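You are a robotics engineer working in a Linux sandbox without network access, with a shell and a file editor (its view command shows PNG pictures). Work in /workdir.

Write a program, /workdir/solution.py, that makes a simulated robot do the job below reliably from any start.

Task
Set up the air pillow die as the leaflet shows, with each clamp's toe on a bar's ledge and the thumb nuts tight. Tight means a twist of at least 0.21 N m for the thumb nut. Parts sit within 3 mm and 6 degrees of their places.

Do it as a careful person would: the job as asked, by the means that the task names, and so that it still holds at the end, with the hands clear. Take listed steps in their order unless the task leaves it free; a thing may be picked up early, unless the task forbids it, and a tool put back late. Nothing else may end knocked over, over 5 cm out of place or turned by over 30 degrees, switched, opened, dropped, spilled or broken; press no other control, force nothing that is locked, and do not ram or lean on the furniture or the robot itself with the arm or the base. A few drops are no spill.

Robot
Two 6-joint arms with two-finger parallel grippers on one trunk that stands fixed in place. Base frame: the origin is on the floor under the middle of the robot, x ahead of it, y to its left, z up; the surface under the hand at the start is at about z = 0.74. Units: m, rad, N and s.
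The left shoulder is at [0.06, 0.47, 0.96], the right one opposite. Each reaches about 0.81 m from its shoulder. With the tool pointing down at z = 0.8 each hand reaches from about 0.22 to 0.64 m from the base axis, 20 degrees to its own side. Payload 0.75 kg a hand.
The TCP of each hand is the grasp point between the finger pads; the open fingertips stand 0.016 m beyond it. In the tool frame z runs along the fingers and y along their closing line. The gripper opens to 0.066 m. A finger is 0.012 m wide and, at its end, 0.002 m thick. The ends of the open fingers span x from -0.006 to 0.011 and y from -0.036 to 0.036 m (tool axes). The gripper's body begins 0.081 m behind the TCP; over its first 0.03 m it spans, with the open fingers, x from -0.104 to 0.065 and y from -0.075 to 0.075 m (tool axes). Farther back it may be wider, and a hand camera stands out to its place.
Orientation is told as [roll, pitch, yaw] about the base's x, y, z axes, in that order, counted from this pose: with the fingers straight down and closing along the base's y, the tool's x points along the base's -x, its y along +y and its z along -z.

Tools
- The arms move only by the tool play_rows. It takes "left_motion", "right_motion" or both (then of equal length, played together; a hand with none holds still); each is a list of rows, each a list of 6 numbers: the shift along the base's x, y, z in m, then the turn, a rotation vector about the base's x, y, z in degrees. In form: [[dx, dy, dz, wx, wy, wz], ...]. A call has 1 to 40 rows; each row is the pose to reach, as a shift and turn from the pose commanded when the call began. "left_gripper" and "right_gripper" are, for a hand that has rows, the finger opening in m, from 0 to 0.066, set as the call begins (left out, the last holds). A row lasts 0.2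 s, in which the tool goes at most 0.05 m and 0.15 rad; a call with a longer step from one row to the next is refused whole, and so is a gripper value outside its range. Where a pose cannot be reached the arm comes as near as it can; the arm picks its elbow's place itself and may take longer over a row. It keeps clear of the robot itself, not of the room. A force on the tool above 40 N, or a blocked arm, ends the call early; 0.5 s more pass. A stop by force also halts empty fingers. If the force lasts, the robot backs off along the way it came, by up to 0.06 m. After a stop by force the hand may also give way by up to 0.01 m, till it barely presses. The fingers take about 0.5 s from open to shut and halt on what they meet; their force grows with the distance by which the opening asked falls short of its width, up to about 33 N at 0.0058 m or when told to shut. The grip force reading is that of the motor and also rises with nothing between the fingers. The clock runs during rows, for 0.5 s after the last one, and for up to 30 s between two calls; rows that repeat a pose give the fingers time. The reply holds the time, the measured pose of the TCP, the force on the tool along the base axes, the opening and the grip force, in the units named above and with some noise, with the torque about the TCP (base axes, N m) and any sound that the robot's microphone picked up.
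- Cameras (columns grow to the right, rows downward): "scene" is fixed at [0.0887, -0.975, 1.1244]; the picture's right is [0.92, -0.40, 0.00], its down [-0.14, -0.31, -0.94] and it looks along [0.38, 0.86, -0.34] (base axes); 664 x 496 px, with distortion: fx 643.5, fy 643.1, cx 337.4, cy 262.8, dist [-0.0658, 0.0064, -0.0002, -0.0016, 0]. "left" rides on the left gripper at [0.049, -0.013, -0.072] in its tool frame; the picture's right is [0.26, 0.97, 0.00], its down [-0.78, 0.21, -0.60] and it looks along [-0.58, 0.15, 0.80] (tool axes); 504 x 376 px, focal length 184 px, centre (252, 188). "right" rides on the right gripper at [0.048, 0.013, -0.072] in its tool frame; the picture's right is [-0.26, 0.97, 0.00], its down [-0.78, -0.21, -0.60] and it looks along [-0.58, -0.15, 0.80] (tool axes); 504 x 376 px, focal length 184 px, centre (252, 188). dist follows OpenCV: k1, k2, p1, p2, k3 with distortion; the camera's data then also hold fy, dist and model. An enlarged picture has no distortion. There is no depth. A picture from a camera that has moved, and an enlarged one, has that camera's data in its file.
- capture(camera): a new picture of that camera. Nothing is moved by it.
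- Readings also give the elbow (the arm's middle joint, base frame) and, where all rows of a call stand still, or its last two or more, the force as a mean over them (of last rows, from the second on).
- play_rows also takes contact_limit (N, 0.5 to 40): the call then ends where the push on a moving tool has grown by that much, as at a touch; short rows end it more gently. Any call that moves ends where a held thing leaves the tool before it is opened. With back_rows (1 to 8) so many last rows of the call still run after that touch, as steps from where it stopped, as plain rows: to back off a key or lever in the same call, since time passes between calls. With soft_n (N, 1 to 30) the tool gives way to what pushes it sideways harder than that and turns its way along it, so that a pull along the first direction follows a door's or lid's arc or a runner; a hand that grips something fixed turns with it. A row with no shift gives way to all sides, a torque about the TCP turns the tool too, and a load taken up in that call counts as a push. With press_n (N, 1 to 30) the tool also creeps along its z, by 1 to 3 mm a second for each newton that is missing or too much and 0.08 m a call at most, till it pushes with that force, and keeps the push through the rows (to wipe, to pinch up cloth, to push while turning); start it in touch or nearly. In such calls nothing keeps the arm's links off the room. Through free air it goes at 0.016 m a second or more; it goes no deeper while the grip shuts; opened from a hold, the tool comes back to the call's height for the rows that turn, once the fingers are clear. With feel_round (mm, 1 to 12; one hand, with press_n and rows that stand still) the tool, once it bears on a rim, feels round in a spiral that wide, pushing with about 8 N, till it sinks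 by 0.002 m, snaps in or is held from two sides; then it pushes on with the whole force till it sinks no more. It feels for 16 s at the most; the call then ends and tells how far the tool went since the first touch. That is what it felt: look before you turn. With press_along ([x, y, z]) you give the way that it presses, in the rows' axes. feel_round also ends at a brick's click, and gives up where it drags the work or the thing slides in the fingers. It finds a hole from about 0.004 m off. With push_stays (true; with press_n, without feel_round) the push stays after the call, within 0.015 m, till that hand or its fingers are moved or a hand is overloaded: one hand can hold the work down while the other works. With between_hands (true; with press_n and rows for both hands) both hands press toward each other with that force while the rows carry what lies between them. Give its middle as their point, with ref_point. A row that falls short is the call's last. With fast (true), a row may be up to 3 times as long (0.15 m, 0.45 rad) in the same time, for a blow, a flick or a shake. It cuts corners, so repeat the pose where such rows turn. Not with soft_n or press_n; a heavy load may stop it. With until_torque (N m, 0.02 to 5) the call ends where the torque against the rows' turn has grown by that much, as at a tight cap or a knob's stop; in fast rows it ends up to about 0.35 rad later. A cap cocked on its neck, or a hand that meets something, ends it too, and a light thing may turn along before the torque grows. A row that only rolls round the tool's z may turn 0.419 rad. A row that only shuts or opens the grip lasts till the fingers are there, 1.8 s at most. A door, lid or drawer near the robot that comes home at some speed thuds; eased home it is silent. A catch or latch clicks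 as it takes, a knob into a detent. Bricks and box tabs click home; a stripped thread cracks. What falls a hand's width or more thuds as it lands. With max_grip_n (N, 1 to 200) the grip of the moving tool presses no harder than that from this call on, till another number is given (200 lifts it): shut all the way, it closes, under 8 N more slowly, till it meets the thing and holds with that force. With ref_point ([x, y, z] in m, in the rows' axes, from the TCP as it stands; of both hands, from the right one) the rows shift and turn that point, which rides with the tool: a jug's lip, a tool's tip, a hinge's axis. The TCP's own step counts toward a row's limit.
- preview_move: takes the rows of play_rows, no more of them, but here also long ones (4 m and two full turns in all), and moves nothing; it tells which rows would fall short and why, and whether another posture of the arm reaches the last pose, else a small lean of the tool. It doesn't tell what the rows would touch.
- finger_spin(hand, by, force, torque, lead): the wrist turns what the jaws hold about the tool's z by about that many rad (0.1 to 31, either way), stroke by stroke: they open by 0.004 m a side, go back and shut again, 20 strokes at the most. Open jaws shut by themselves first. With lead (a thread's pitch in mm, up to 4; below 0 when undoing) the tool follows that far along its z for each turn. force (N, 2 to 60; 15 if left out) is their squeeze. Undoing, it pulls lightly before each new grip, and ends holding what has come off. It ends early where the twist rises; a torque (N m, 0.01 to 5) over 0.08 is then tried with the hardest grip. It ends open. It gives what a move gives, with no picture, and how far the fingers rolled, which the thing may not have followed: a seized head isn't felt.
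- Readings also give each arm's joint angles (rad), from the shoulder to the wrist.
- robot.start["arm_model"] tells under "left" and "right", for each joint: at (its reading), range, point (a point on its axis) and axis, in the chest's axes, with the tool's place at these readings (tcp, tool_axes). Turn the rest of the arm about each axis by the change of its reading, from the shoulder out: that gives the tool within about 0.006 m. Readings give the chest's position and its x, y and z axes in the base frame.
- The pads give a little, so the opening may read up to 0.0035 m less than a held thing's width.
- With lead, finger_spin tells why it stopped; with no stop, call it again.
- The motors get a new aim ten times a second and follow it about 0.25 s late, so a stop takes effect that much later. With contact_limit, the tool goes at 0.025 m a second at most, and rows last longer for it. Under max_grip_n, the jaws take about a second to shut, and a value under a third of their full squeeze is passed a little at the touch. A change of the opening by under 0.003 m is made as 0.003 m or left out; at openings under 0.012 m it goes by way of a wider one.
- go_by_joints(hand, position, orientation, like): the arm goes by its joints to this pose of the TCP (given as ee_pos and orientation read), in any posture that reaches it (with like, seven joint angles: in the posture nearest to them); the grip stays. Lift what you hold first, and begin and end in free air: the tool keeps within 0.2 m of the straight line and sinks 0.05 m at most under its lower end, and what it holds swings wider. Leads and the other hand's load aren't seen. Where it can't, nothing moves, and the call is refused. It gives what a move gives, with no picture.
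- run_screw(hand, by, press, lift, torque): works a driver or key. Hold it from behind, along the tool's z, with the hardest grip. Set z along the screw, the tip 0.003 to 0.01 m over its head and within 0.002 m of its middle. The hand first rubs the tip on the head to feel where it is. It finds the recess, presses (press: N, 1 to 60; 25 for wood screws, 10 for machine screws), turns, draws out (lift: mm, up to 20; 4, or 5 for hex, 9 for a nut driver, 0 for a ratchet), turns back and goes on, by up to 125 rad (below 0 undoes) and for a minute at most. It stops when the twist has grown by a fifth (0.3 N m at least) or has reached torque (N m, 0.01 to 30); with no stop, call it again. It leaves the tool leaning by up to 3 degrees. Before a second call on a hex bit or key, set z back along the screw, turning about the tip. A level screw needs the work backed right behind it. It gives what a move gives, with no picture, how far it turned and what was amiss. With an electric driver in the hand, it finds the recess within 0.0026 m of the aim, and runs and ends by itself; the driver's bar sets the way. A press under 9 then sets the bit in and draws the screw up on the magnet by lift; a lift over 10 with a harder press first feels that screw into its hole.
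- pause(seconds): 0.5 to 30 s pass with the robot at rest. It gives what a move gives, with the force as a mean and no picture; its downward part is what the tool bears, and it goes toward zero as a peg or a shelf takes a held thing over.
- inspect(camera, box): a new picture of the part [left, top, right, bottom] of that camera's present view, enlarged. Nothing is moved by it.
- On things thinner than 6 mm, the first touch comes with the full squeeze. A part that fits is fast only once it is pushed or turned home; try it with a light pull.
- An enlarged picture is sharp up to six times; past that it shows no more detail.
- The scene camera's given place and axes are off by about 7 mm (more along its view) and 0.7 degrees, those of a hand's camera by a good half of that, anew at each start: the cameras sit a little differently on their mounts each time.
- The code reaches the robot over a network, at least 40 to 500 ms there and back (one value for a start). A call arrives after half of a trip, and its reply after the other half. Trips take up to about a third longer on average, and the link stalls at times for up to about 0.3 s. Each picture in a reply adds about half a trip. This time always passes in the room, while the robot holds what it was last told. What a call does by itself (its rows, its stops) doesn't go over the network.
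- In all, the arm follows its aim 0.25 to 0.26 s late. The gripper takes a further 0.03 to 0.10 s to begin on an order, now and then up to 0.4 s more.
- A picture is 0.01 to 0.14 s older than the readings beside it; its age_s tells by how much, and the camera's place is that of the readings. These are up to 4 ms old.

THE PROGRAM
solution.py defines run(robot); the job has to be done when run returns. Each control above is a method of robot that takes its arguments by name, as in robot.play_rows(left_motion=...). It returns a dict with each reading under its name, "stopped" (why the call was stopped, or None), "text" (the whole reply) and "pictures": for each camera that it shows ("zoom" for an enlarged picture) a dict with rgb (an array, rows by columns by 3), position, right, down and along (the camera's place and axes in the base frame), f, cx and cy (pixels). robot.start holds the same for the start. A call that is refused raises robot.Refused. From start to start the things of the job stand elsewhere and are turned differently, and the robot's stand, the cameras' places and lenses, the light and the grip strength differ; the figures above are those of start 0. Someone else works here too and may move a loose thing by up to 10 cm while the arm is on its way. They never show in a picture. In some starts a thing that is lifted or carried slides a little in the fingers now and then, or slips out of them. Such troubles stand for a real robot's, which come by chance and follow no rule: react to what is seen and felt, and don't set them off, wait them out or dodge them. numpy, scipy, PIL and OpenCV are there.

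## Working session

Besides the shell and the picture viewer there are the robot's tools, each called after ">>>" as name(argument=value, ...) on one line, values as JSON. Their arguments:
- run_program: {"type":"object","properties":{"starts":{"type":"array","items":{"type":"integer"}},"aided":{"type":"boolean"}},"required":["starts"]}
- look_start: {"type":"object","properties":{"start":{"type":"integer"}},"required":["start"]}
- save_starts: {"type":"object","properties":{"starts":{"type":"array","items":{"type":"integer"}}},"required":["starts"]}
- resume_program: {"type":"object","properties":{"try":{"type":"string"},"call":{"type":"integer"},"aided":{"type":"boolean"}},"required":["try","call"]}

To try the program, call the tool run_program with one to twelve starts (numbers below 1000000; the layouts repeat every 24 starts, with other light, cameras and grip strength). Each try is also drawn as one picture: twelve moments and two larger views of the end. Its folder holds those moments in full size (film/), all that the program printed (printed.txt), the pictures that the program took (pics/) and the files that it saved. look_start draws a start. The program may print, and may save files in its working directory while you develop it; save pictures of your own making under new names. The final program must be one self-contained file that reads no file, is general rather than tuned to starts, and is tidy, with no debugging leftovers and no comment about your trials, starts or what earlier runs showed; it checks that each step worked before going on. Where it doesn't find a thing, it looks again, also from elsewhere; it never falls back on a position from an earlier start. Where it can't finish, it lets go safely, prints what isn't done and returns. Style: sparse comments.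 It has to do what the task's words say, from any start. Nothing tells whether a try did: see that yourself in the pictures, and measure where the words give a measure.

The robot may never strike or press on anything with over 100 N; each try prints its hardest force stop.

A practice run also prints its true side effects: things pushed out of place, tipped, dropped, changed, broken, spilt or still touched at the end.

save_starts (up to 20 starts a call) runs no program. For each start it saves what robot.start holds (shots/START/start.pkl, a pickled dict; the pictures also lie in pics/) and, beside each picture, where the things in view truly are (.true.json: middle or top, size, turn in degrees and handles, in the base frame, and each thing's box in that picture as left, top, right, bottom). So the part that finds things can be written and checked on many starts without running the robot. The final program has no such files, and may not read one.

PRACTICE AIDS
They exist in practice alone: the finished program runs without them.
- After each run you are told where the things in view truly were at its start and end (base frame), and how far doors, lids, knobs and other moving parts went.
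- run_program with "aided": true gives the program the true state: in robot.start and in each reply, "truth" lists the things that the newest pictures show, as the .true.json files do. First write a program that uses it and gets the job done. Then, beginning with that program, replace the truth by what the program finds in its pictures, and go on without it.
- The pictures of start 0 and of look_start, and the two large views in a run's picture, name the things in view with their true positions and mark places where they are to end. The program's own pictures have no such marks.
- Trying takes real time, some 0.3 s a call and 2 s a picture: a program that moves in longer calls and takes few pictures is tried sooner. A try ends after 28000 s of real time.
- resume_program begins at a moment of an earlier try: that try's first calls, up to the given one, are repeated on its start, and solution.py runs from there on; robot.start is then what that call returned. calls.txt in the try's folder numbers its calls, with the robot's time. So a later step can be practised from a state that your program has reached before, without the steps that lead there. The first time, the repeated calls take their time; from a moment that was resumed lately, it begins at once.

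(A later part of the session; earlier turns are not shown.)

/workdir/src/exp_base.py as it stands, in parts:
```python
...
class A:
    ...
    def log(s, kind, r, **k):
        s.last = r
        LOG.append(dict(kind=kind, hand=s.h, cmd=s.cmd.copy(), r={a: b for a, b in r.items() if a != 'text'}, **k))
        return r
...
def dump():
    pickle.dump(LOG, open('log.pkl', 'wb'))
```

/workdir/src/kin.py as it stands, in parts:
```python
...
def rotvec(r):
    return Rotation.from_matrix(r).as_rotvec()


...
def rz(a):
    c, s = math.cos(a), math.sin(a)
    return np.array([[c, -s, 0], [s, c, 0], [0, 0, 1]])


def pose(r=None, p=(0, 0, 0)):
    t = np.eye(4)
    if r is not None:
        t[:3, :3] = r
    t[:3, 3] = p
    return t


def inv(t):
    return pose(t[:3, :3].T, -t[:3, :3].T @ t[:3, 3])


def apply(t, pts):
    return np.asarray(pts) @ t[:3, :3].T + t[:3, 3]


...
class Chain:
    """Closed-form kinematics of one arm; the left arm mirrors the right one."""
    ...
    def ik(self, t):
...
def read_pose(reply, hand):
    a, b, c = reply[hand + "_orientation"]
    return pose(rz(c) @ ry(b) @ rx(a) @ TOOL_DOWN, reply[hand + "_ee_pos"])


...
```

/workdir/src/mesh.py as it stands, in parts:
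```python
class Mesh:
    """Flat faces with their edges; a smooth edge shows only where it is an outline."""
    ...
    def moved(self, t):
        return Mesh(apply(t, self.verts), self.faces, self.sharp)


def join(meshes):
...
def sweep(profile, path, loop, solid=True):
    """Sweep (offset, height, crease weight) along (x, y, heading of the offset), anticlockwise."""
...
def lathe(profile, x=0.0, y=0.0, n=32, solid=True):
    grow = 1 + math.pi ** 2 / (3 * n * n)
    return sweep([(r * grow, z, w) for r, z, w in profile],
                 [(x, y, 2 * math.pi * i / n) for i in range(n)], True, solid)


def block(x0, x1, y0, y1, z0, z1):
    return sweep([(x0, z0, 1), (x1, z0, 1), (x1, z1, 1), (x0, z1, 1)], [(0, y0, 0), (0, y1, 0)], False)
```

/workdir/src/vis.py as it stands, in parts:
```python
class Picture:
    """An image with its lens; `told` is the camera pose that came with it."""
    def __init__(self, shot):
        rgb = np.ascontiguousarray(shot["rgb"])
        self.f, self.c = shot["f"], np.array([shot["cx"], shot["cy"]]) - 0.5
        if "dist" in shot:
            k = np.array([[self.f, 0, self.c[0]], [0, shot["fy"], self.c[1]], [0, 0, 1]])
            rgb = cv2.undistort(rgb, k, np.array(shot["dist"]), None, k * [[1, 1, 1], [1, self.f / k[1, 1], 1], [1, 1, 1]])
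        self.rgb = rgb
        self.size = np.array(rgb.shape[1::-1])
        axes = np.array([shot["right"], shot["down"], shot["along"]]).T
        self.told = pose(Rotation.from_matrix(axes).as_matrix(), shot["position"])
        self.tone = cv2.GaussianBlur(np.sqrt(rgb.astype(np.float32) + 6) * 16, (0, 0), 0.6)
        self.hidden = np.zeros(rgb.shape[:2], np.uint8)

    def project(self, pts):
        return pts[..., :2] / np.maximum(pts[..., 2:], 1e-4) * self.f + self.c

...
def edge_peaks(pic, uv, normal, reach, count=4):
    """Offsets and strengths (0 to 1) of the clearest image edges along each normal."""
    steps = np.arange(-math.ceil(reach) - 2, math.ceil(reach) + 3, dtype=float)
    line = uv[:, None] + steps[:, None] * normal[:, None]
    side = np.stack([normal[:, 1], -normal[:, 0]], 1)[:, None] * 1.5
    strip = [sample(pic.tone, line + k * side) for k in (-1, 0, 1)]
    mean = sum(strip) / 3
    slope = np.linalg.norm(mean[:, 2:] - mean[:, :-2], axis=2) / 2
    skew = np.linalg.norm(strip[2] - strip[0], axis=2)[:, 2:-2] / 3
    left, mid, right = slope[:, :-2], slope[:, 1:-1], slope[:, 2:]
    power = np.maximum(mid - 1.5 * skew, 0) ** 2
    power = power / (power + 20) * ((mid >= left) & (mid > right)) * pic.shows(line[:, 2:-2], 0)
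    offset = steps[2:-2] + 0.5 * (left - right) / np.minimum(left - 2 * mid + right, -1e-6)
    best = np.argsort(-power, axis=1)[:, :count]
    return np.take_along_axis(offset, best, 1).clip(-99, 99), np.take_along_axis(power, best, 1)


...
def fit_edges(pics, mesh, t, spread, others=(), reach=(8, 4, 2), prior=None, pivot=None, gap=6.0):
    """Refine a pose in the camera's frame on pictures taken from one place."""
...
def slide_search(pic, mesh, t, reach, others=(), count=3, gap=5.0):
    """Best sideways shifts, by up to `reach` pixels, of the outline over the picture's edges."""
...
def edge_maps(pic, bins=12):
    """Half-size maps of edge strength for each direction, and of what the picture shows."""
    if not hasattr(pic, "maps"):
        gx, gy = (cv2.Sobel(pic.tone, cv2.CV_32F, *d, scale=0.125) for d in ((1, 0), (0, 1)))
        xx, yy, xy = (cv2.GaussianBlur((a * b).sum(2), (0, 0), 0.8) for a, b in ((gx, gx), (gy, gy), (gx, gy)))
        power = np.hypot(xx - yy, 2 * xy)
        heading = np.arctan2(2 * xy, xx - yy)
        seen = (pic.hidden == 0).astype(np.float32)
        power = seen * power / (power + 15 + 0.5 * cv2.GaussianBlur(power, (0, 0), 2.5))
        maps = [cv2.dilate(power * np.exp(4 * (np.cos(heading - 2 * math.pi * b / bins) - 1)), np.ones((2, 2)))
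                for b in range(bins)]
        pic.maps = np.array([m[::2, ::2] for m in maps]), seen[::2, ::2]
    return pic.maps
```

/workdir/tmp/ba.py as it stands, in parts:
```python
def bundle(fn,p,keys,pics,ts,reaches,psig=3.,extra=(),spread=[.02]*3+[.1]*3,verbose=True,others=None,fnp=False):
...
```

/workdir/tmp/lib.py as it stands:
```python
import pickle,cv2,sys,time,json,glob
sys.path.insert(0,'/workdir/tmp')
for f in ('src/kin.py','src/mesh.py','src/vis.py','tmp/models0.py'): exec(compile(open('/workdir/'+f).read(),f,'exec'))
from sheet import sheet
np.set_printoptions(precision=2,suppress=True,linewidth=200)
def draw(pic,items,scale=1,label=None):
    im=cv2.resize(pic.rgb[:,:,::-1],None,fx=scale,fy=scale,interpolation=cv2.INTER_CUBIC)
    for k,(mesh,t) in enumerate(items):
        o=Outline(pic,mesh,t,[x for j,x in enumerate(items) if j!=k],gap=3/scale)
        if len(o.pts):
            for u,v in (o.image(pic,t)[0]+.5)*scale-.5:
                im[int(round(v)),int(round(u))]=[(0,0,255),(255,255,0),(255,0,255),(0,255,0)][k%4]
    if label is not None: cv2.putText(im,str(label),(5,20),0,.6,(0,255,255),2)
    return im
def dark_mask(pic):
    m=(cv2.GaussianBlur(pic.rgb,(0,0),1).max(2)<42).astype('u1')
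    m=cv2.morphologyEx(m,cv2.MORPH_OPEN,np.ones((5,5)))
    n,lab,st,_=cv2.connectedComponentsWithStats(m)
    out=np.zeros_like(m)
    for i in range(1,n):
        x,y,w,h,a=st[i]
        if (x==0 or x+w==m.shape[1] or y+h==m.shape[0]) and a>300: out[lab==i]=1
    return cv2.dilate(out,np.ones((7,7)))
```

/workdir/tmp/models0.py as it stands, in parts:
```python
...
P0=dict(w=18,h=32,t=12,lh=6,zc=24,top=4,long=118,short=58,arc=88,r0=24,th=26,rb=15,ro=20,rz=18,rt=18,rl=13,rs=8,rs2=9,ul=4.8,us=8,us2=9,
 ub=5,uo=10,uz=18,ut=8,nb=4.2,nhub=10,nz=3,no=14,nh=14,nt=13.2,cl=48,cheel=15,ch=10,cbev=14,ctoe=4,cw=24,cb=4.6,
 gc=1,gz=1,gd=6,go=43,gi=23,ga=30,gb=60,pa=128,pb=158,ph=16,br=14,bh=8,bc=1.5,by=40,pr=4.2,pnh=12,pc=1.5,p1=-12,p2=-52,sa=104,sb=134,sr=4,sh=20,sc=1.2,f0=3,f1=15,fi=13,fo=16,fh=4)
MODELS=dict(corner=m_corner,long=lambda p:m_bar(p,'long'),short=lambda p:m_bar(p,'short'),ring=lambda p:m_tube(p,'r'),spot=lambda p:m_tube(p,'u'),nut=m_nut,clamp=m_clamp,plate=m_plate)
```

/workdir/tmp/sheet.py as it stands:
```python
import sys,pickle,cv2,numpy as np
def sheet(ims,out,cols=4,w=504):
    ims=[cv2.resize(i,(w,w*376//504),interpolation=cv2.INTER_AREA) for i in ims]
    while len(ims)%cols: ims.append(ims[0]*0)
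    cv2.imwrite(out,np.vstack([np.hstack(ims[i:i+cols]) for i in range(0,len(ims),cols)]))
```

View /workdir/tmp/a.png

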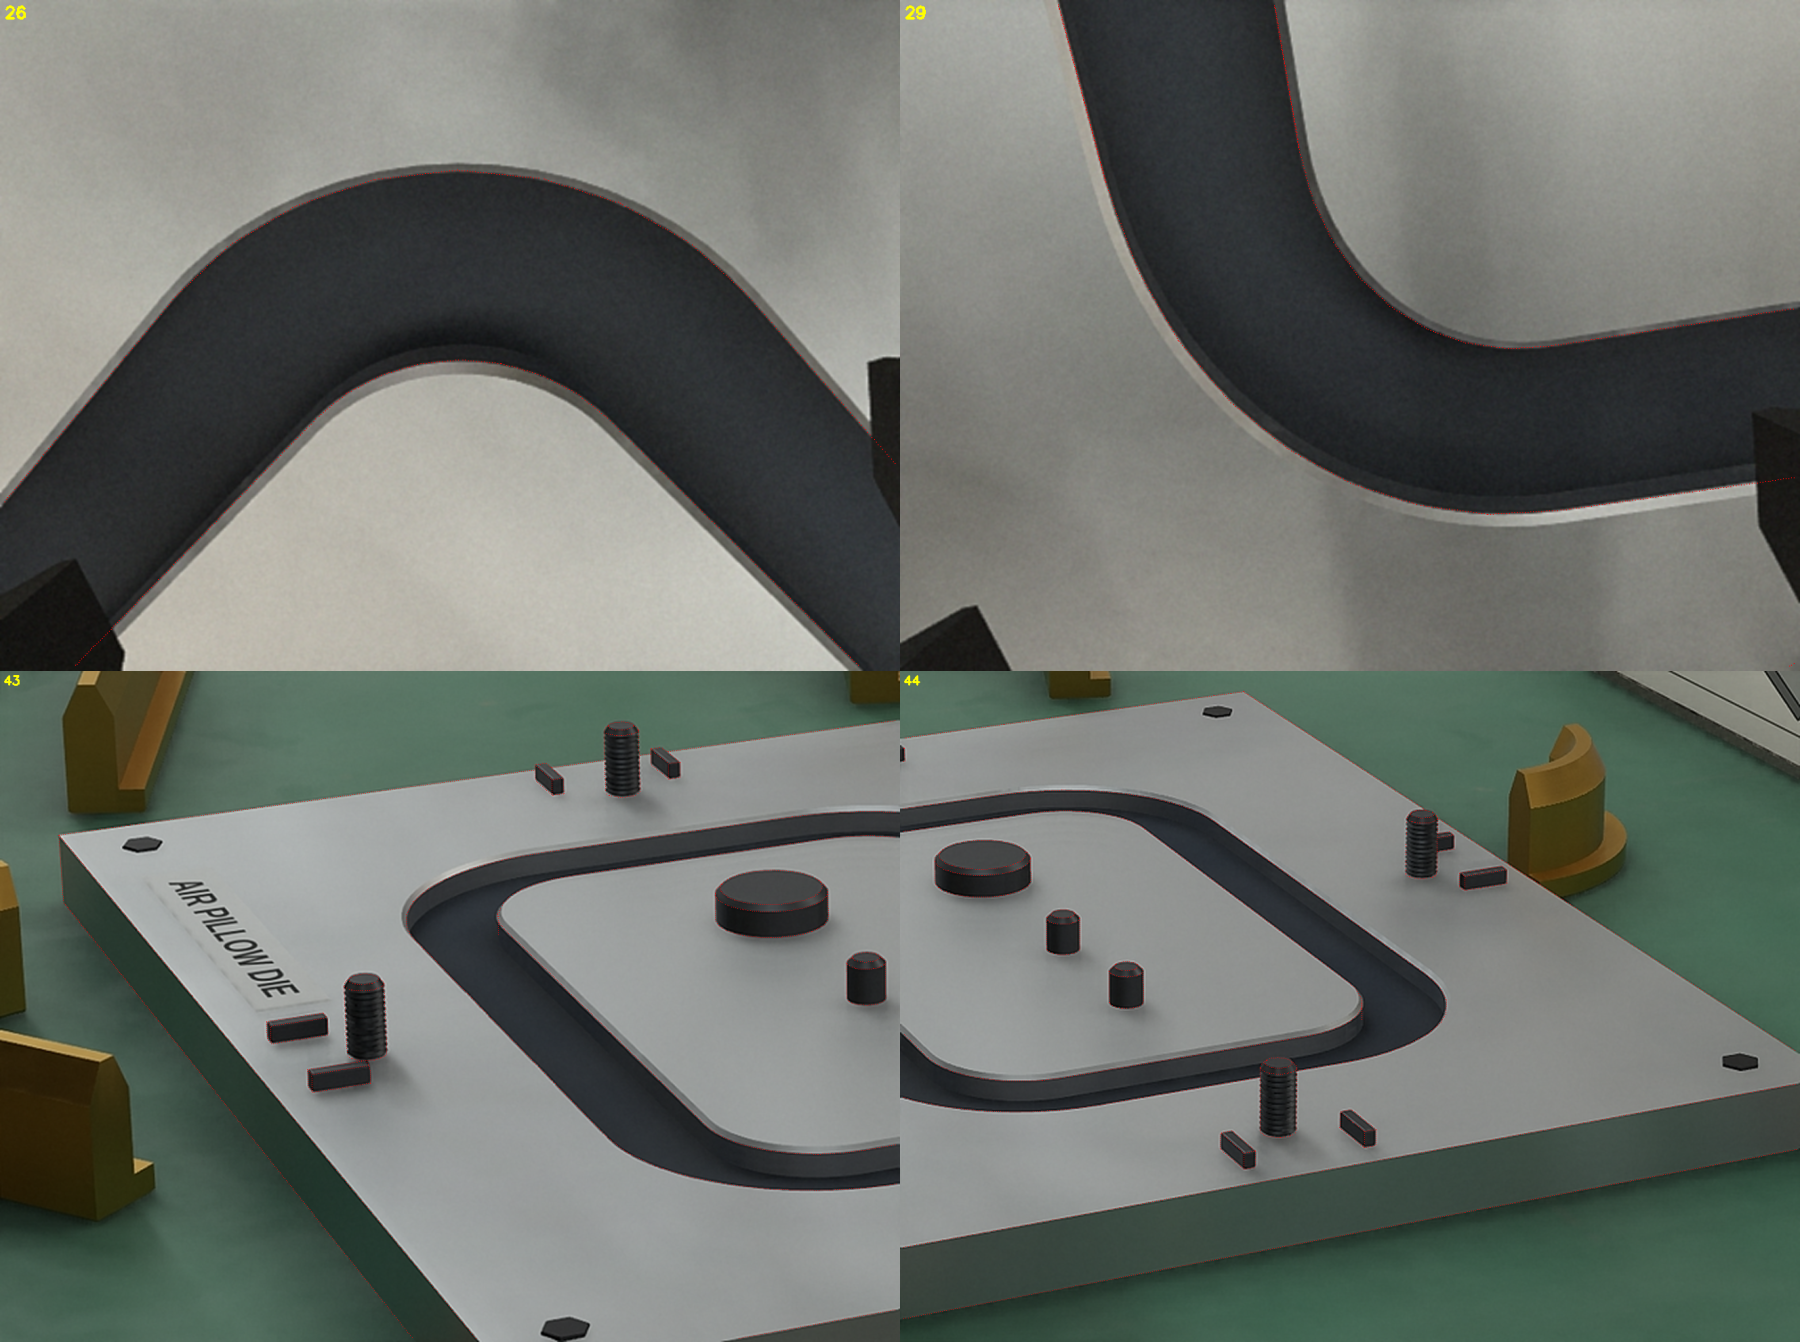

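```bash
cd /workdir; python3 - <<'E'
s=open('src/vis.py').read()
s=s.replace("cv2.GaussianBlur(np.sqrt(rgb.astype(np.float32) + 6) * 16, (0, 0), 0.6)","cv2.GaussianBlur(rgb.astype(np.float32), (0, 0), 0.6)")
s=s.replace("    power = power / (power + 20) * (","    power = power / (power + (2.0 + 0.028 * mean[:, 2:-2].mean(2)) ** 2) * (")
s=s.replace("        gx, gy = (cv2.Sobel(pic.tone,","        gx, gy = (cv2.Sobel(np.sqrt(pic.tone + 6) * 16,")
open('src/vis.py','w').write(s)
E
cat > tmp/t.py <<'E'
exec(open('tmp/lib.py').read()); exec(open('tmp/ba.py').read())
L=pickle.load(open('runs/007_start0/log.pkl','rb'))
P=[e for e in L if e['kind']=='pic']
def load(f):
    d=json.load(open(f+'.json')); d['rgb']=cv2.imread(f+'.png')[:,:,::-1]; return Picture(d)
S={k:load('runs/002_start0/pics/%03d_zoom'%k) for k in (8,10,11,12,13)}
tr=dict(corner=[(.383,.334,-70)],long=[(.588,.22,-108)],short=[(.554,.336,-72)],clamp=[(.409,-.449,99)],ring=[(.486,-.404,0)],spot=[(.312,-.228,0)],nut=[(.314,-.305,0)])
sc=dict(corner=[(10,.383,.334,-70),(10,.307,.144,130)],long=[(10,.391,.216,-111)],short=[(10,.554,.336,-72),(10,.295,-.046,-53)],clamp=[(11,.379,-.258,-139),(12,.409,-.449,99)],ring=[(12,.486,-.404,0)],spot=[(11,.312,-.228,0)],nut=[(11,.314,-.305,0)])
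out={};ims=[]
for n in tr:
    m=MODELS[n](P0); pics=[];ts=[]
    items=[(Picture(e['pic']),*tr[n][0]) for e in P if e['tag']==n and e['box'] is not None]+[(S[k],x,y,a) for k,x,y,a in sc[n]]
    for pic,x,y,a in items:
        if pic.f<1500 and n!='clamp': pic.hidden=dark_mask(pic)
        best=None
        for da in ([0] if n in('ring','spot','nut') else [45,135,225,315] if n=='corner' else [90,270]):
            t0=inv(pic.told)@pose(rz(math.radians(a+da)),[x,y,.74])@pose(None,-m.centre*[1,1,0])
            for s,t in slide_search(pic,m,t0,90,count=2):
                f=fit_edges([pic],m,t,[.01]*3+[.06]*3,reach=(16,12,8,4,3))
                if best is None or f.score>best.score: best=f;bd=da
        print(n,bd,'%.2f'%best.score)
        pics.append(pic);ts.append(best.t)
    out[n]=(pics,ts)
pickle.dump(out,open('tmp/parts_init.pkl','wb'))
E
python3 tmp/t.py | tr '\n' ';'
cat > tmp/t2.py <<'E'
exec(open('tmp/lib.py').read()); exec(open('tmp/ba.py').read())
out=pickle.load(open('tmp/parts_init.pkl','rb'))
K=dict(corner='t lh zc top r0 arc w',long='t lh zc top h w',short='t lh zc top h w',clamp='cheel ch cbev ctoe cw cb',ring='rb rt rz rl rs th',spot='ub ut uz ul uo',nut='nb nt')
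ims=[]
for n,(pics,ts) in out.items():
    print(n)
    p,tt,sc=bundle(MODELS[n],P0,K[n].split(),pics,ts,[2,1.5,1,.7,.5],spread=[.01]*3+[.02]*3,verbose=False)
    print(' '.join('%s=%.2f'%(k,p[k]) for k in K[n].split()),np.array(sc))
    m=MODELS[n](p)
    for k in (1,2,5):
        im=draw(pics[k],[(m,tt[k])],2); c=pics[k].project(apply(tt[k],m.centre))*2
        ims.append(cv2.getRectSubPix(im,(504,376),tuple(np.round(c)+.5)))
sheet(ims[:9],'tmp/a.png',3);sheet(ims[9:],'tmp/b.png',3)
E
python3 tmp/t2.py
```

```text
corner 45 0.80;corner 45 0.64;corner 45 0.78;corner 45 0.77;corner 45 0.71;corner 45 0.81;corner 45 0.81;long 90 0.60;long 90 0.82;long 90 0.89;long 270 0.55;long 90 0.71;long 90 0.84;short 90 0.89;short 90 0.85;short 90 0.89;short 90 0.81;short 90 0.90;short 90 0.83;short 90 0.81;clamp 90 0.49;clamp 90 0.60;clamp 90 0.68;clamp 90 0.63;clamp 90 0.55;clamp 90 0.63;clamp 90 0.73;ring 0 0.66;ring 0 0.69;ring 0 0.66;ring 0 0.75;ring 0 0.66;ring 0 0.84;spot 0 0.70;spot 0 0.75;spot 0 0.66;spot 0 0.76;spot 0 0.70;spot 0 0.85;nut 0 0.86;nut 0 0.68;nut 0 0.87;nut 0 0.88;nut 0 0.71;nut 0 0.83;corner
sd t=0.08 lh=0.11 zc=0.10 top=0.03 r0=0.17 arc=0.21 w=0.11
t=12.16 lh=5.66 zc=23.75 top=4.11 r0=24.21 arc=90.12 w=18.25 [0.87 0.72 0.88 0.85 0.82 0.85 0.85]
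long
sd t=0.06 lh=0.23 zc=0.30 top=0.03 h=0.34 w=0.09
t=12.16 lh=5.18 zc=23.73 top=3.93 h=32.42 w=18.35 [0.67 0.8  0.89 0.57 0.72 0.81]
short
sd t=0.03 lh=0.16 zc=0.16 top=0.02 h=0.16 w=0.05
t=11.98 lh=5.45 zc=23.28 top=4.05 h=31.40 w=17.98 [0.89 0.86 0.89 0.83 0.9  0.81 0.85]
clamp
sd cheel=0.03 ch=0.05 cbev=0.18 ctoe=0.10 cw=0.03 cb=0.02
cheel=13.78 ch=9.73 cbev=12.25 ctoe=3.98 cw=23.56 cb=4.67 [0.73 0.76 0.77 0.71 0.65 0.76 0.89]
ring
sd rb=0.02 rt=0.02 rz=0.22 rl=0.03 rs=0.15 th=0.10
rb=14.86 rt=17.96 rz=16.50 rl=12.53 rs=10.36 th=25.41 [0.78 0.73 0.73 0.8  0.71 0.87]
spot
sd ub=0.03 ut=0.05 uz=0.22 ul=0.06 uo=0.06
ub=5.00 ut=8.17 uz=17.48 ul=4.68 uo=10.17 [0.78 0.83 0.78 0.88 0.76 0.91]
nut
sd nb=0.02 nt=0.04
nb=4.36 nt=13.55 [0.87 0.75 0.91 0.91 0.75 0.93]
```

View /workdir/tmp/a.png

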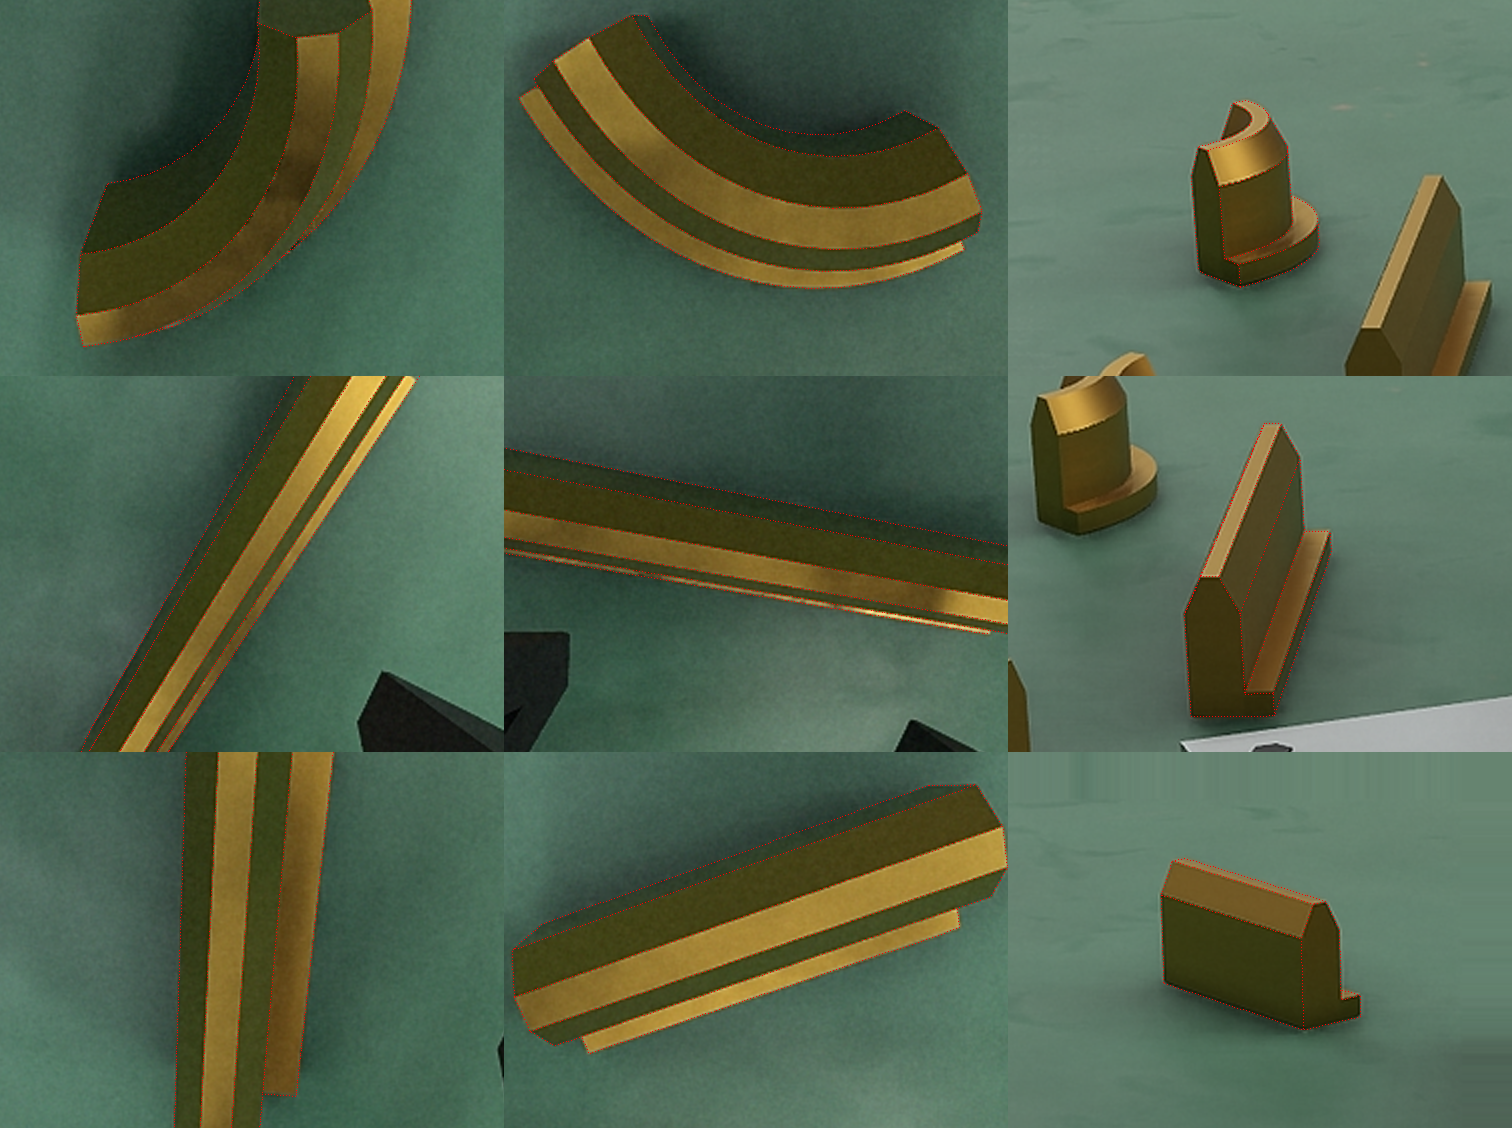

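View /workdir/tmp/b.png

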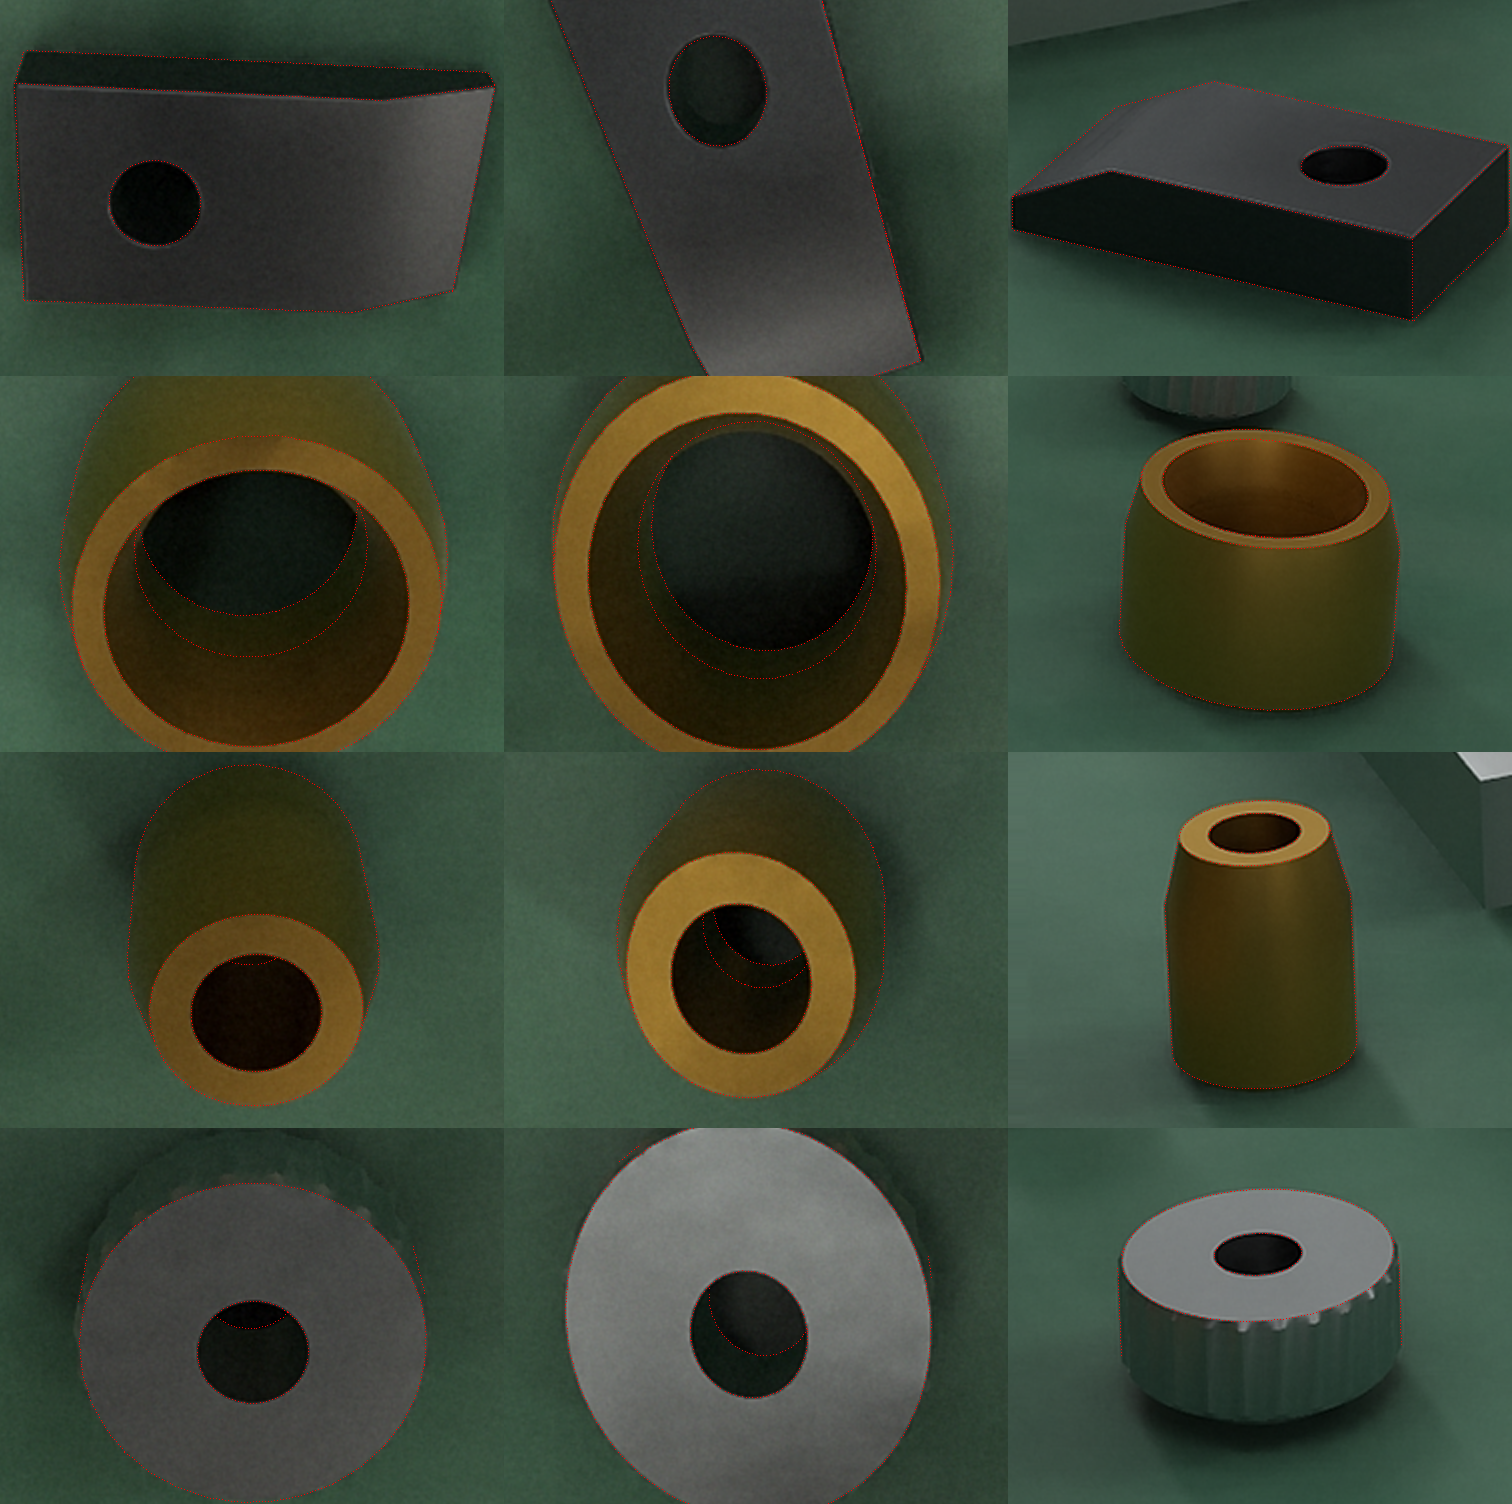

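```bash
cd /workdir; cat > src/models.py <<'E'


RIB = [(12, 5.7, 0.4), (12, 23.8, 0.3), (8, 32, 1), (4, 32, 1), (0, 23.8, 0.3), (0, 0, 1), (18, 0, 1), (18, 5.7, 1)]


def bar_mesh(length):
    return sweep([(r - 6, z, w) for r, z, w in RIB], [(0, -length / 2, 0), (0, length / 2, 0)], False)


def tube_mesh(foot_bore, bore, outer, top, n):
    return lathe([(foot_bore, 10, 0), (foot_bore, 0, 0.5), (outer, 0, 1), (outer, 17.2, 0), (top, 26, 1),
                  (bore, 26, 1), (bore, 13, 0)], n=n)


def clamp_mesh():
    body = sweep([(-34, 0, 1), (14, 0, 1), (14, 9.9, 1), (-21.7, 9.9, 0), (-34, 4, 1)],
                 [(0, -11.9, 0), (0, 11.9, 0)], False)
    return join([body, lathe([(5, 9.95, -1), (4.7, 9.95, 1.5)], n=20, solid=False),
                 lathe([(4.7, -0.05, 1.5), (5, -0.05, -1)], n=20, solid=False)])


def peg_mesh(radius, height, x, y, n=16):
    return lathe([(radius, 0, 1), (radius, height - 1.1, 0), (radius - 1.1, height, 0), (0.01, height, -1)],
                 x, y, n, False)


def plate_mesh():
    ring = [(sx * 30, sy * 60.1, (k + i / 8) * math.pi / 2)
            for k, (sx, sy) in enumerate(((1, 1), (-1, 1), (-1, -1), (1, -1))) for i in range(9)]
    groove = sweep([(54, 0, -1), (43.4, 0, 0), (42.65, -1.2, 1), (42.65, -6, -1), (23.15, -6, -1),
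                    (23.15, -1.2, 1), (22.4, 0, 0), (12, 0, -1)], ring, True, False)
    slab = block(-125, 125, -155, 155, -16, 0)
    slab = Mesh(slab.verts, slab.faces, {e: 1.0 if slab.verts[list(e), 2].min() == 0 else 0.3 for e in slab.sharp})
    pieces = [slab, groove, peg_mesh(11.92, 7, 0, 39.95, 28), peg_mesh(3.92, 9, 0, -12.1), peg_mesh(3.92, 9, 0, -50)]
    for k, s in enumerate((102, 132, 102, 132)):
        fences = [block(s + 4.1, s + 15.9, y, y + 2.8, 0, 3.8) for y in (12.7, -15.5)]
        pieces.append(join([peg_mesh(3.9, 15.9, s, 0), *fences]).moved(pose(rz(k * math.pi / 2))))
    mesh = join(pieces)
    mesh.tris = mesh.tris[len(slab.tris):]
    return mesh


# Each part stands on its frame's origin; x points to the ledge of an electrode and the heel of a clamp.
MESH = {
    "ring": tube_mesh(12.65, 14.9, 20, 18, 32),
    "spot": tube_mesh(4.65, 4.95, 10, 8.05, 24),
    "corner": sweep([(r + 24, z, w) for r, z, w in RIB],
                    [(-30, 0, a) for a in np.radians(np.linspace(-45, 45, 13))], False),
    "long": bar_mesh(118.4),
    "short": bar_mesh(58.4),
    "clamp": clamp_mesh(),
    "nut": lathe([(4.33, 0, 0.3), (10, 0, -1), (10, 3, -1), (13.8, 3, -1), (13.8, 13.3, -1), (13.45, 14, 1),
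                  (4.33, 14, 1.5)]),
    "plate": plate_mesh(),
}
E
sed -i "s#'src/vis.py','tmp/models0.py'#'src/vis.py','src/models.py','tmp/models0.py'#" tmp/lib.py
cat > tmp/t.py <<'E'
exec(open('tmp/lib.py').read())
d=pickle.load(open(f'shots/0/start.pkl','rb'))
C={h:Chain(d['arm_model'][h],np.array([0,0,.96])) for h in('left','right')}
m=MESH['plate']
W=pose(None,[.47,-.055,.756])
data={}
for run in ('005_start0','007_start0','005_start24'):
    L=pickle.load(open(f'runs/{run}/log.pkl','rb'))
    rows=[]
    for e in L:
        if e['kind']!='pic' or e['box'] is not None or e['tag'] not in('fr','plate','finger'): continue
        pic=Picture(e['pic']); pic.hidden=dark_mask(pic)
        best=None; t0=inv(pic.told)@W
        for yaw in (-.06,0,.06):
          for s,t in slide_search(pic,m,t0@pose(rz(yaw)),40,count=2):
            f=fit_edges([pic],m,t,[.02]*3+[.1]*3,reach=(16,12,8,4,2))
            if best is None or f.score>best.score: best=f
        R=read_pose(e['r'],e['hand'])
        rows.append(dict(hand=e['hand'],told=pic.told,t=best.t,score=best.score,q=C[e['hand']].ik(R),R=R,qc=C[e['hand']].ik(e['cmd']),info=best.info))
    data[run]=rows
pickle.dump(data,open('tmp/err.pkl','wb'))
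E
python3 tmp/t.py; cat > tmp/t2.py <<'E'
exec(open('tmp/lib.py').read())
data=pickle.load(open('tmp/err.pkl','rb'))
W=pose(None,[.47,-.055,.756])
for run,rows in data.items():
    print(run)
    for r in rows[::1 if run[2]=='7' else 3]:
        true=W@inv(r['t'])@inv(r['told'])@r['R']
        w=rotvec(true[:3,:3]@r['R'][:3,:3].T)
        az=r['q'][0]*(1 if r['hand']=='right' else -1)
        print(r['hand'][0],'%.2f'%r['score'],r['q'],'dp',1e3*(true-r['R'])[:3,3],'w arm',np.degrees(rz(-az)@w),'w tool',np.degrees(r['R'][:3,:3].T@w))
E
python3 tmp/t2.py
```

```text
005_start0
r 0.87 [ 0.77  0.63  1.34 -0.    1.19  0.18] dp [-0.1   0.02  1.33] w arm [-0.79 -1.63  1.97] w tool [ 0.51 -1.75 -1.95]
r 0.87 [0.77 0.63 1.32 0.   1.17 0.16] dp [-0.25  0.16  1.48] w arm [-0.82 -1.59  1.92] w tool [ 0.52 -1.69 -1.94]
r 0.88 [ 0.79  0.67  1.37 -0.02  1.11  0.15] dp [-0.45  0.49  1.08] w arm [-0.77 -1.66  2.05] w tool [ 0.54 -1.79 -2.02]
r 0.87 [0.78 0.64 1.36 0.05 1.13 0.2 ] dp [-0.44  0.22  1.14] w arm [-0.88 -1.69  1.91] w tool [ 0.48 -1.74 -2.01]
r 0.87 [0.77 0.64 1.34 0.01 1.18 0.17] dp [-0.32  0.08  1.  ] w arm [-0.8  -1.62  1.95] w tool [ 0.54 -1.73 -1.95]
r 0.89 [ 0.72  0.84  1.03 -0.02  0.8  -2.59] dp [-2.29  1.8   3.38] w arm [-1.05 -1.02  1.89] w tool [ 0.47  0.94 -2.15]
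r 0.88 [ 0.69  0.84  1.02 -0.08  0.85 -2.57] dp [-2.12  2.01  3.41] w arm [-0.99 -0.93  1.91] w tool [ 0.45  0.95 -2.09]
r 0.89 [ 0.72  0.84  0.99  0.08  0.82 -2.55] dp [-2.33  1.33  3.33] w arm [-1.11 -1.16  1.79] w tool [ 0.52  0.91 -2.17]
r 0.89 [ 0.73  0.84  1.05  0.03  0.65 -2.62] dp [-3.18  1.75  3.81] w arm [-1.19 -1.07  1.83] w tool [ 0.6   0.83 -2.2 ]
r 0.92 [ 0.73  0.84  1.03  0.04  0.76 -2.61] dp [-2.69  1.7   3.59] w arm [-1.13 -1.07  1.85] w tool [ 0.48  0.9  -2.19]
l 0.80 [ 0.78  0.63  1.33 -0.02  1.22  0.18] dp [9.52 2.47 2.46] w arm [3.31 2.83 1.58] w tool [-3.69  2.27 -1.64]
l 0.52 [ 0.77  0.67  1.33 -0.11  1.15  0.24] dp [10.44  5.28 14.29] w arm [1.15 4.39 0.97] w tool [-2.01  4.14 -0.54]
l 0.77 [ 0.76  0.67  1.32 -0.03  1.2   0.21] dp [9.57 2.61 3.  ] w arm [3.27 2.9  1.51] w tool [-3.71  2.26 -1.57]
l 0.80 [0.8  0.62 1.3  0.02 1.18 0.18] dp [9.34 3.03 1.87] w arm [3.   3.16 1.58] w tool [-3.59  2.49 -1.52]
l 0.81 [0.8  0.63 1.36 0.01 1.22 0.11] dp [9.83 2.66 2.44] w arm [3.27 2.94 1.42] w tool [-3.47  2.56 -1.65]
l 0.86 [ 0.79  0.93  0.85 -0.04  0.96 -0.06] dp [ 6.55 -1.08 -0.07] w arm [1.93 2.75 2.1 ] w tool [-2.35  2.99 -1.1 ]
l 0.72 [ 0.79  0.95  0.87 -0.1   0.95  0.01] dp [ 6.65 -1.04  0.83] w arm [2.   2.54 2.16] w tool [-2.51  2.77 -1.06]
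l 0.89 [ 0.78  0.94  0.86 -0.03  1.   -0.02] dp [ 6.81 -0.57  0.22] w arm [2.09 2.78 2.07] w tool [-2.57  2.9  -1.16]
l 0.88 [ 0.77  0.95  0.8  -0.03  1.01  0.03] dp [ 6.57 -0.31  0.01] w arm [2.   2.83 2.19] w tool [-2.71  2.82 -1.21]
l 0.79 [ 0.79  0.94  0.83 -0.06  0.92 -0.05] dp [ 6.27 -1.38 -0.33] w arm [1.73 2.7  2.13] w tool [-2.24  2.95 -1.04]
007_start0
r 0.84 [0.93 0.76 1.22 0.   1.17 0.43] dp [-1.5   1.04  1.45] w arm [-0.89 -1.64  1.94] w tool [ 0.15 -1.87 -1.94]
r 0.84 [ 0.95  0.74  1.26 -0.    1.15 -1.34] dp [-1.32  2.53  1.14] w arm [-0.28 -1.74  1.91] w tool [ 1.77 -0.11 -1.9 ]
r 0.86 [0.92 0.71 1.32 0.   1.13 2.12] dp [-2.26  1.44  1.27] w arm [-0.84 -1.15  2.04] w tool [-1.43 -0.14 -2.03]
r 0.86 [0.6  0.7  1.33 0.   1.12 0.1 ] dp [-0.06 -0.41  0.91] w arm [-0.81 -1.55  2.11] w tool [ 0.66 -1.63 -2.1 ]
r 0.74 [ 0.62  0.66  1.4  -0.    1.09 -1.68] dp [0.54 0.59 0.63] w arm [-0.29 -1.38  2.06] w tool [ 1.34  0.47 -2.05]
r 0.89 [0.58 0.65 1.41 0.   1.08 1.98] dp [-0.72  0.21  0.66] w arm [-0.92 -1.01  2.04] w tool [-1.3  -0.46 -2.03]
r 0.86 [0.74 0.97 0.86 0.   1.33 0.73] dp [-1.8  -0.15  1.12] w arm [-1.02 -1.56  1.94] w tool [-0.27 -1.86 -1.93]
r 0.87 [ 0.77  0.94  0.92  0.    1.3  -1.23] dp [-0.46  0.6   1.19] w arm [-0.34 -1.54  1.9 ] w tool [ 1.58 -0.17 -1.9 ]
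r 0.85 [ 0.75  0.7   1.37  0.    1.08 -0.25] dp [-0.18  0.46  1.02] w arm [-0.64 -1.75  2.06] w tool [ 1.06 -1.53 -2.06]
r 0.90 [ 0.73  0.65  1.46 -0.    1.04  2.24] dp [-1.95  1.25  0.83] w arm [-0.94 -1.11  2.09] w tool [-1.47 -0.07 -2.07]
r 0.86 [ 0.85  0.84  1.07 -0.    1.24  0.85] dp [-1.55  0.81  1.19] w arm [-1.   -1.48  1.95] w tool [-0.44 -1.75 -1.94]
r 0.87 [ 0.85  0.85  1.07 -0.    1.24  0.85] dp [-1.64  0.55  1.2 ] w arm [-0.97 -1.51  1.95] w tool [-0.47 -1.75 -1.93]
r 0.82 [ 0.85  0.85  1.07 -0.    1.24  0.85] dp [-1.63  0.58  1.31] w arm [-0.95 -1.49  1.95] w tool [-0.48 -1.73 -1.93]
r 0.82 [0.85 0.85 1.07 0.   1.24 0.85] dp [-1.44  0.63  1.32] w arm [-0.96 -1.48  1.94] w tool [-0.46 -1.72 -1.92]
r 0.80 [0.85 0.85 1.07 0.   1.24 0.85] dp [-1.6   0.71  1.01] w arm [-0.93 -1.49  1.92] w tool [-0.48 -1.7  -1.9 ]
r 0.86 [ 0.85  0.85  1.07 -0.    1.24  0.85] dp [-1.68  0.79  0.98] w arm [-0.94 -1.49  1.94] w tool [-0.48 -1.72 -1.92]
l 0.90 [0.86 1.09 0.64 0.   1.16 0.85] dp [ 5.17  5.71 -0.55] w arm [2.16 3.07 2.19] w tool [-4.03  0.05 -1.6 ]
l 0.89 [ 0.88  1.11  0.6   0.    1.21 -1.11] dp [ 4.21 -4.88  0.84] w arm [2.45 2.63 2.33] w tool [ 1.07  3.77 -1.73]
l 0.86 [ 0.76  0.99  0.78 -0.    1.38  0.26] dp [7.93 2.85 2.53] w arm [3.35 3.01 2.11] w tool [-3.98  2.07 -2.16]
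l 0.89 [ 0.75  0.91  0.94 -0.    1.31  2.25] dp [-2.65  5.09  2.42] w arm [2.72 2.77 1.9 ] w tool [-0.47 -3.83 -1.95]
l 0.89 [0.89 0.99 0.79 0.   1.38 0.89] dp [6.9  6.49 2.32] w arm [3.11 3.03 2.15] w tool [-4.29 -0.5  -2.19]
l 0.92 [0.89 0.99 0.79 0.   1.38 0.89] dp [6.7  6.32 2.37] w arm [3.14 3.06 2.14] w tool [-4.33 -0.5  -2.2 ]
l 0.93 [ 0.89  0.99  0.79 -0.    1.38  0.89] dp [7.01 6.04 2.61] w arm [3.19 3.11 2.16] w tool [-4.4  -0.51 -2.2 ]
l 0.94 [ 0.89  0.99  0.79 -0.    1.37  0.89] dp [7.16 6.32 2.62] w arm [3.1  3.05 2.1 ] w tool [-4.3  -0.48 -2.15]
l 0.95 [ 0.89  0.99  0.8  -0.    1.37  0.89] dp [7.14 6.22 2.55] w arm [3.15 3.08 2.11] w tool [-4.35 -0.49 -2.16]
l 0.95 [ 0.89  0.99  0.8  -0.    1.37  0.89] dp [7.1  6.14 2.57] w arm [3.2  3.05 2.11] w tool [-4.37 -0.55 -2.16]
005_start24
r 0.69 [0.77 0.63 1.34 0.   1.19 0.17] dp [-3.25  1.15  8.89] w arm [-0.55 -1.24  1.98] w tool [ 0.35 -1.32 -1.97]
r 0.84 [0.77 0.63 1.32 0.   1.17 0.17] dp [-3.85  0.82  8.95] w arm [-0.62 -1.25  1.99] w tool [ 0.36 -1.32 -2.  ]
r 0.85 [ 0.78  0.67  1.38 -0.02  1.12  0.16] dp [-3.93  1.33  8.67] w arm [-0.54 -1.26  2.09] w tool [ 0.38 -1.37 -2.05]
r 0.85 [0.78 0.65 1.35 0.05 1.12 0.2 ] dp [-3.69  0.78  8.91] w arm [-0.64 -1.33  1.96] w tool [ 0.29 -1.33 -2.04]
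r 0.82 [0.78 0.64 1.34 0.01 1.19 0.18] dp [-3.39  1.01  8.82] w arm [-0.59 -1.27  2.  ] w tool [ 0.4  -1.35 -2.  ]
r 0.84 [ 0.72  0.84  1.03 -0.02  0.8  -2.6 ] dp [-3.37 -4.45  9.8 ] w arm [-1.43 -1.15  1.77] w tool [ 0.19  1.25 -2.22]
r 0.81 [ 0.69  0.84  1.02 -0.08  0.86 -2.57] dp [-3.13 -3.83  9.8 ] w arm [-1.35 -1.05  1.85] w tool [ 0.19  1.25 -2.18]
r 0.77 [ 0.72  0.84  0.99  0.08  0.82 -2.54] dp [-3.17 -5.26  9.42] w arm [-1.47 -1.24  1.63] w tool [ 0.26  1.21 -2.2 ]
r 0.82 [ 0.73  0.84  1.03  0.03  0.65 -2.61] dp [-4.51 -5.29  9.48] w arm [-1.53 -1.18  1.63] w tool [ 0.35  1.12 -2.24]
r 0.73 [ 0.72  0.84  1.03  0.04  0.76 -2.6 ] dp [-3.62 -4.92  9.45] w arm [-1.5  -1.23  1.69] w tool [ 0.24  1.24 -2.24]
l 0.74 [ 0.78  0.63  1.33 -0.02  1.22  0.18] dp [2.52 5.71 4.71] w arm [3.32 2.9  1.97] w tool [-3.69  2.35 -2.03]
l 0.73 [ 0.77  0.66  1.34 -0.11  1.14  0.24] dp [2.53 5.05 5.82] w arm [3.27 2.77 2.04] w tool [-3.79  2.25 -1.78]
l 0.78 [ 0.76  0.66  1.34 -0.03  1.18  0.21] dp [2.25 5.57 5.18] w arm [3.27 2.97 1.86] w tool [-3.72  2.34 -1.91]
l 0.74 [0.8  0.62 1.31 0.02 1.17 0.18] dp [2.02 6.22 3.65] w arm [2.98 3.3  1.95] w tool [-3.62  2.63 -1.9 ]
l 0.80 [0.8  0.62 1.36 0.01 1.22 0.11] dp [3.37 6.43 4.93] w arm [3.3  3.02 1.8 ] w tool [-3.49  2.63 -2.02]
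l 0.70 [ 0.79  0.93  0.84 -0.04  0.96 -0.06] dp [ 0.77  3.93 -0.77] w arm [1.72 2.97 2.35] w tool [-2.25  3.21 -1.4 ]
l 0.63 [ 0.79  0.94  0.88 -0.11  0.94  0.01] dp [ 0.98  4.   -0.03] w arm [1.76 2.74 2.43] w tool [-2.4   2.99 -1.34]
l 0.65 [ 0.78  0.94  0.86 -0.04  0.98 -0.01] dp [ 0.58  4.17 -0.12] w arm [1.89 2.88 2.28] w tool [-2.45  3.02 -1.4 ]
l 0.73 [ 0.76  0.94  0.82 -0.02  0.99  0.02] dp [ 0.03  3.91 -0.99] w arm [1.77 3.   2.44] w tool [-2.6   3.   -1.53]
l 0.74 [ 0.79  0.94  0.83 -0.06  0.92 -0.05] dp [ 0.59  3.52 -1.6 ] w arm [1.51 2.9  2.36] w tool [-2.15  3.15 -1.32]
```

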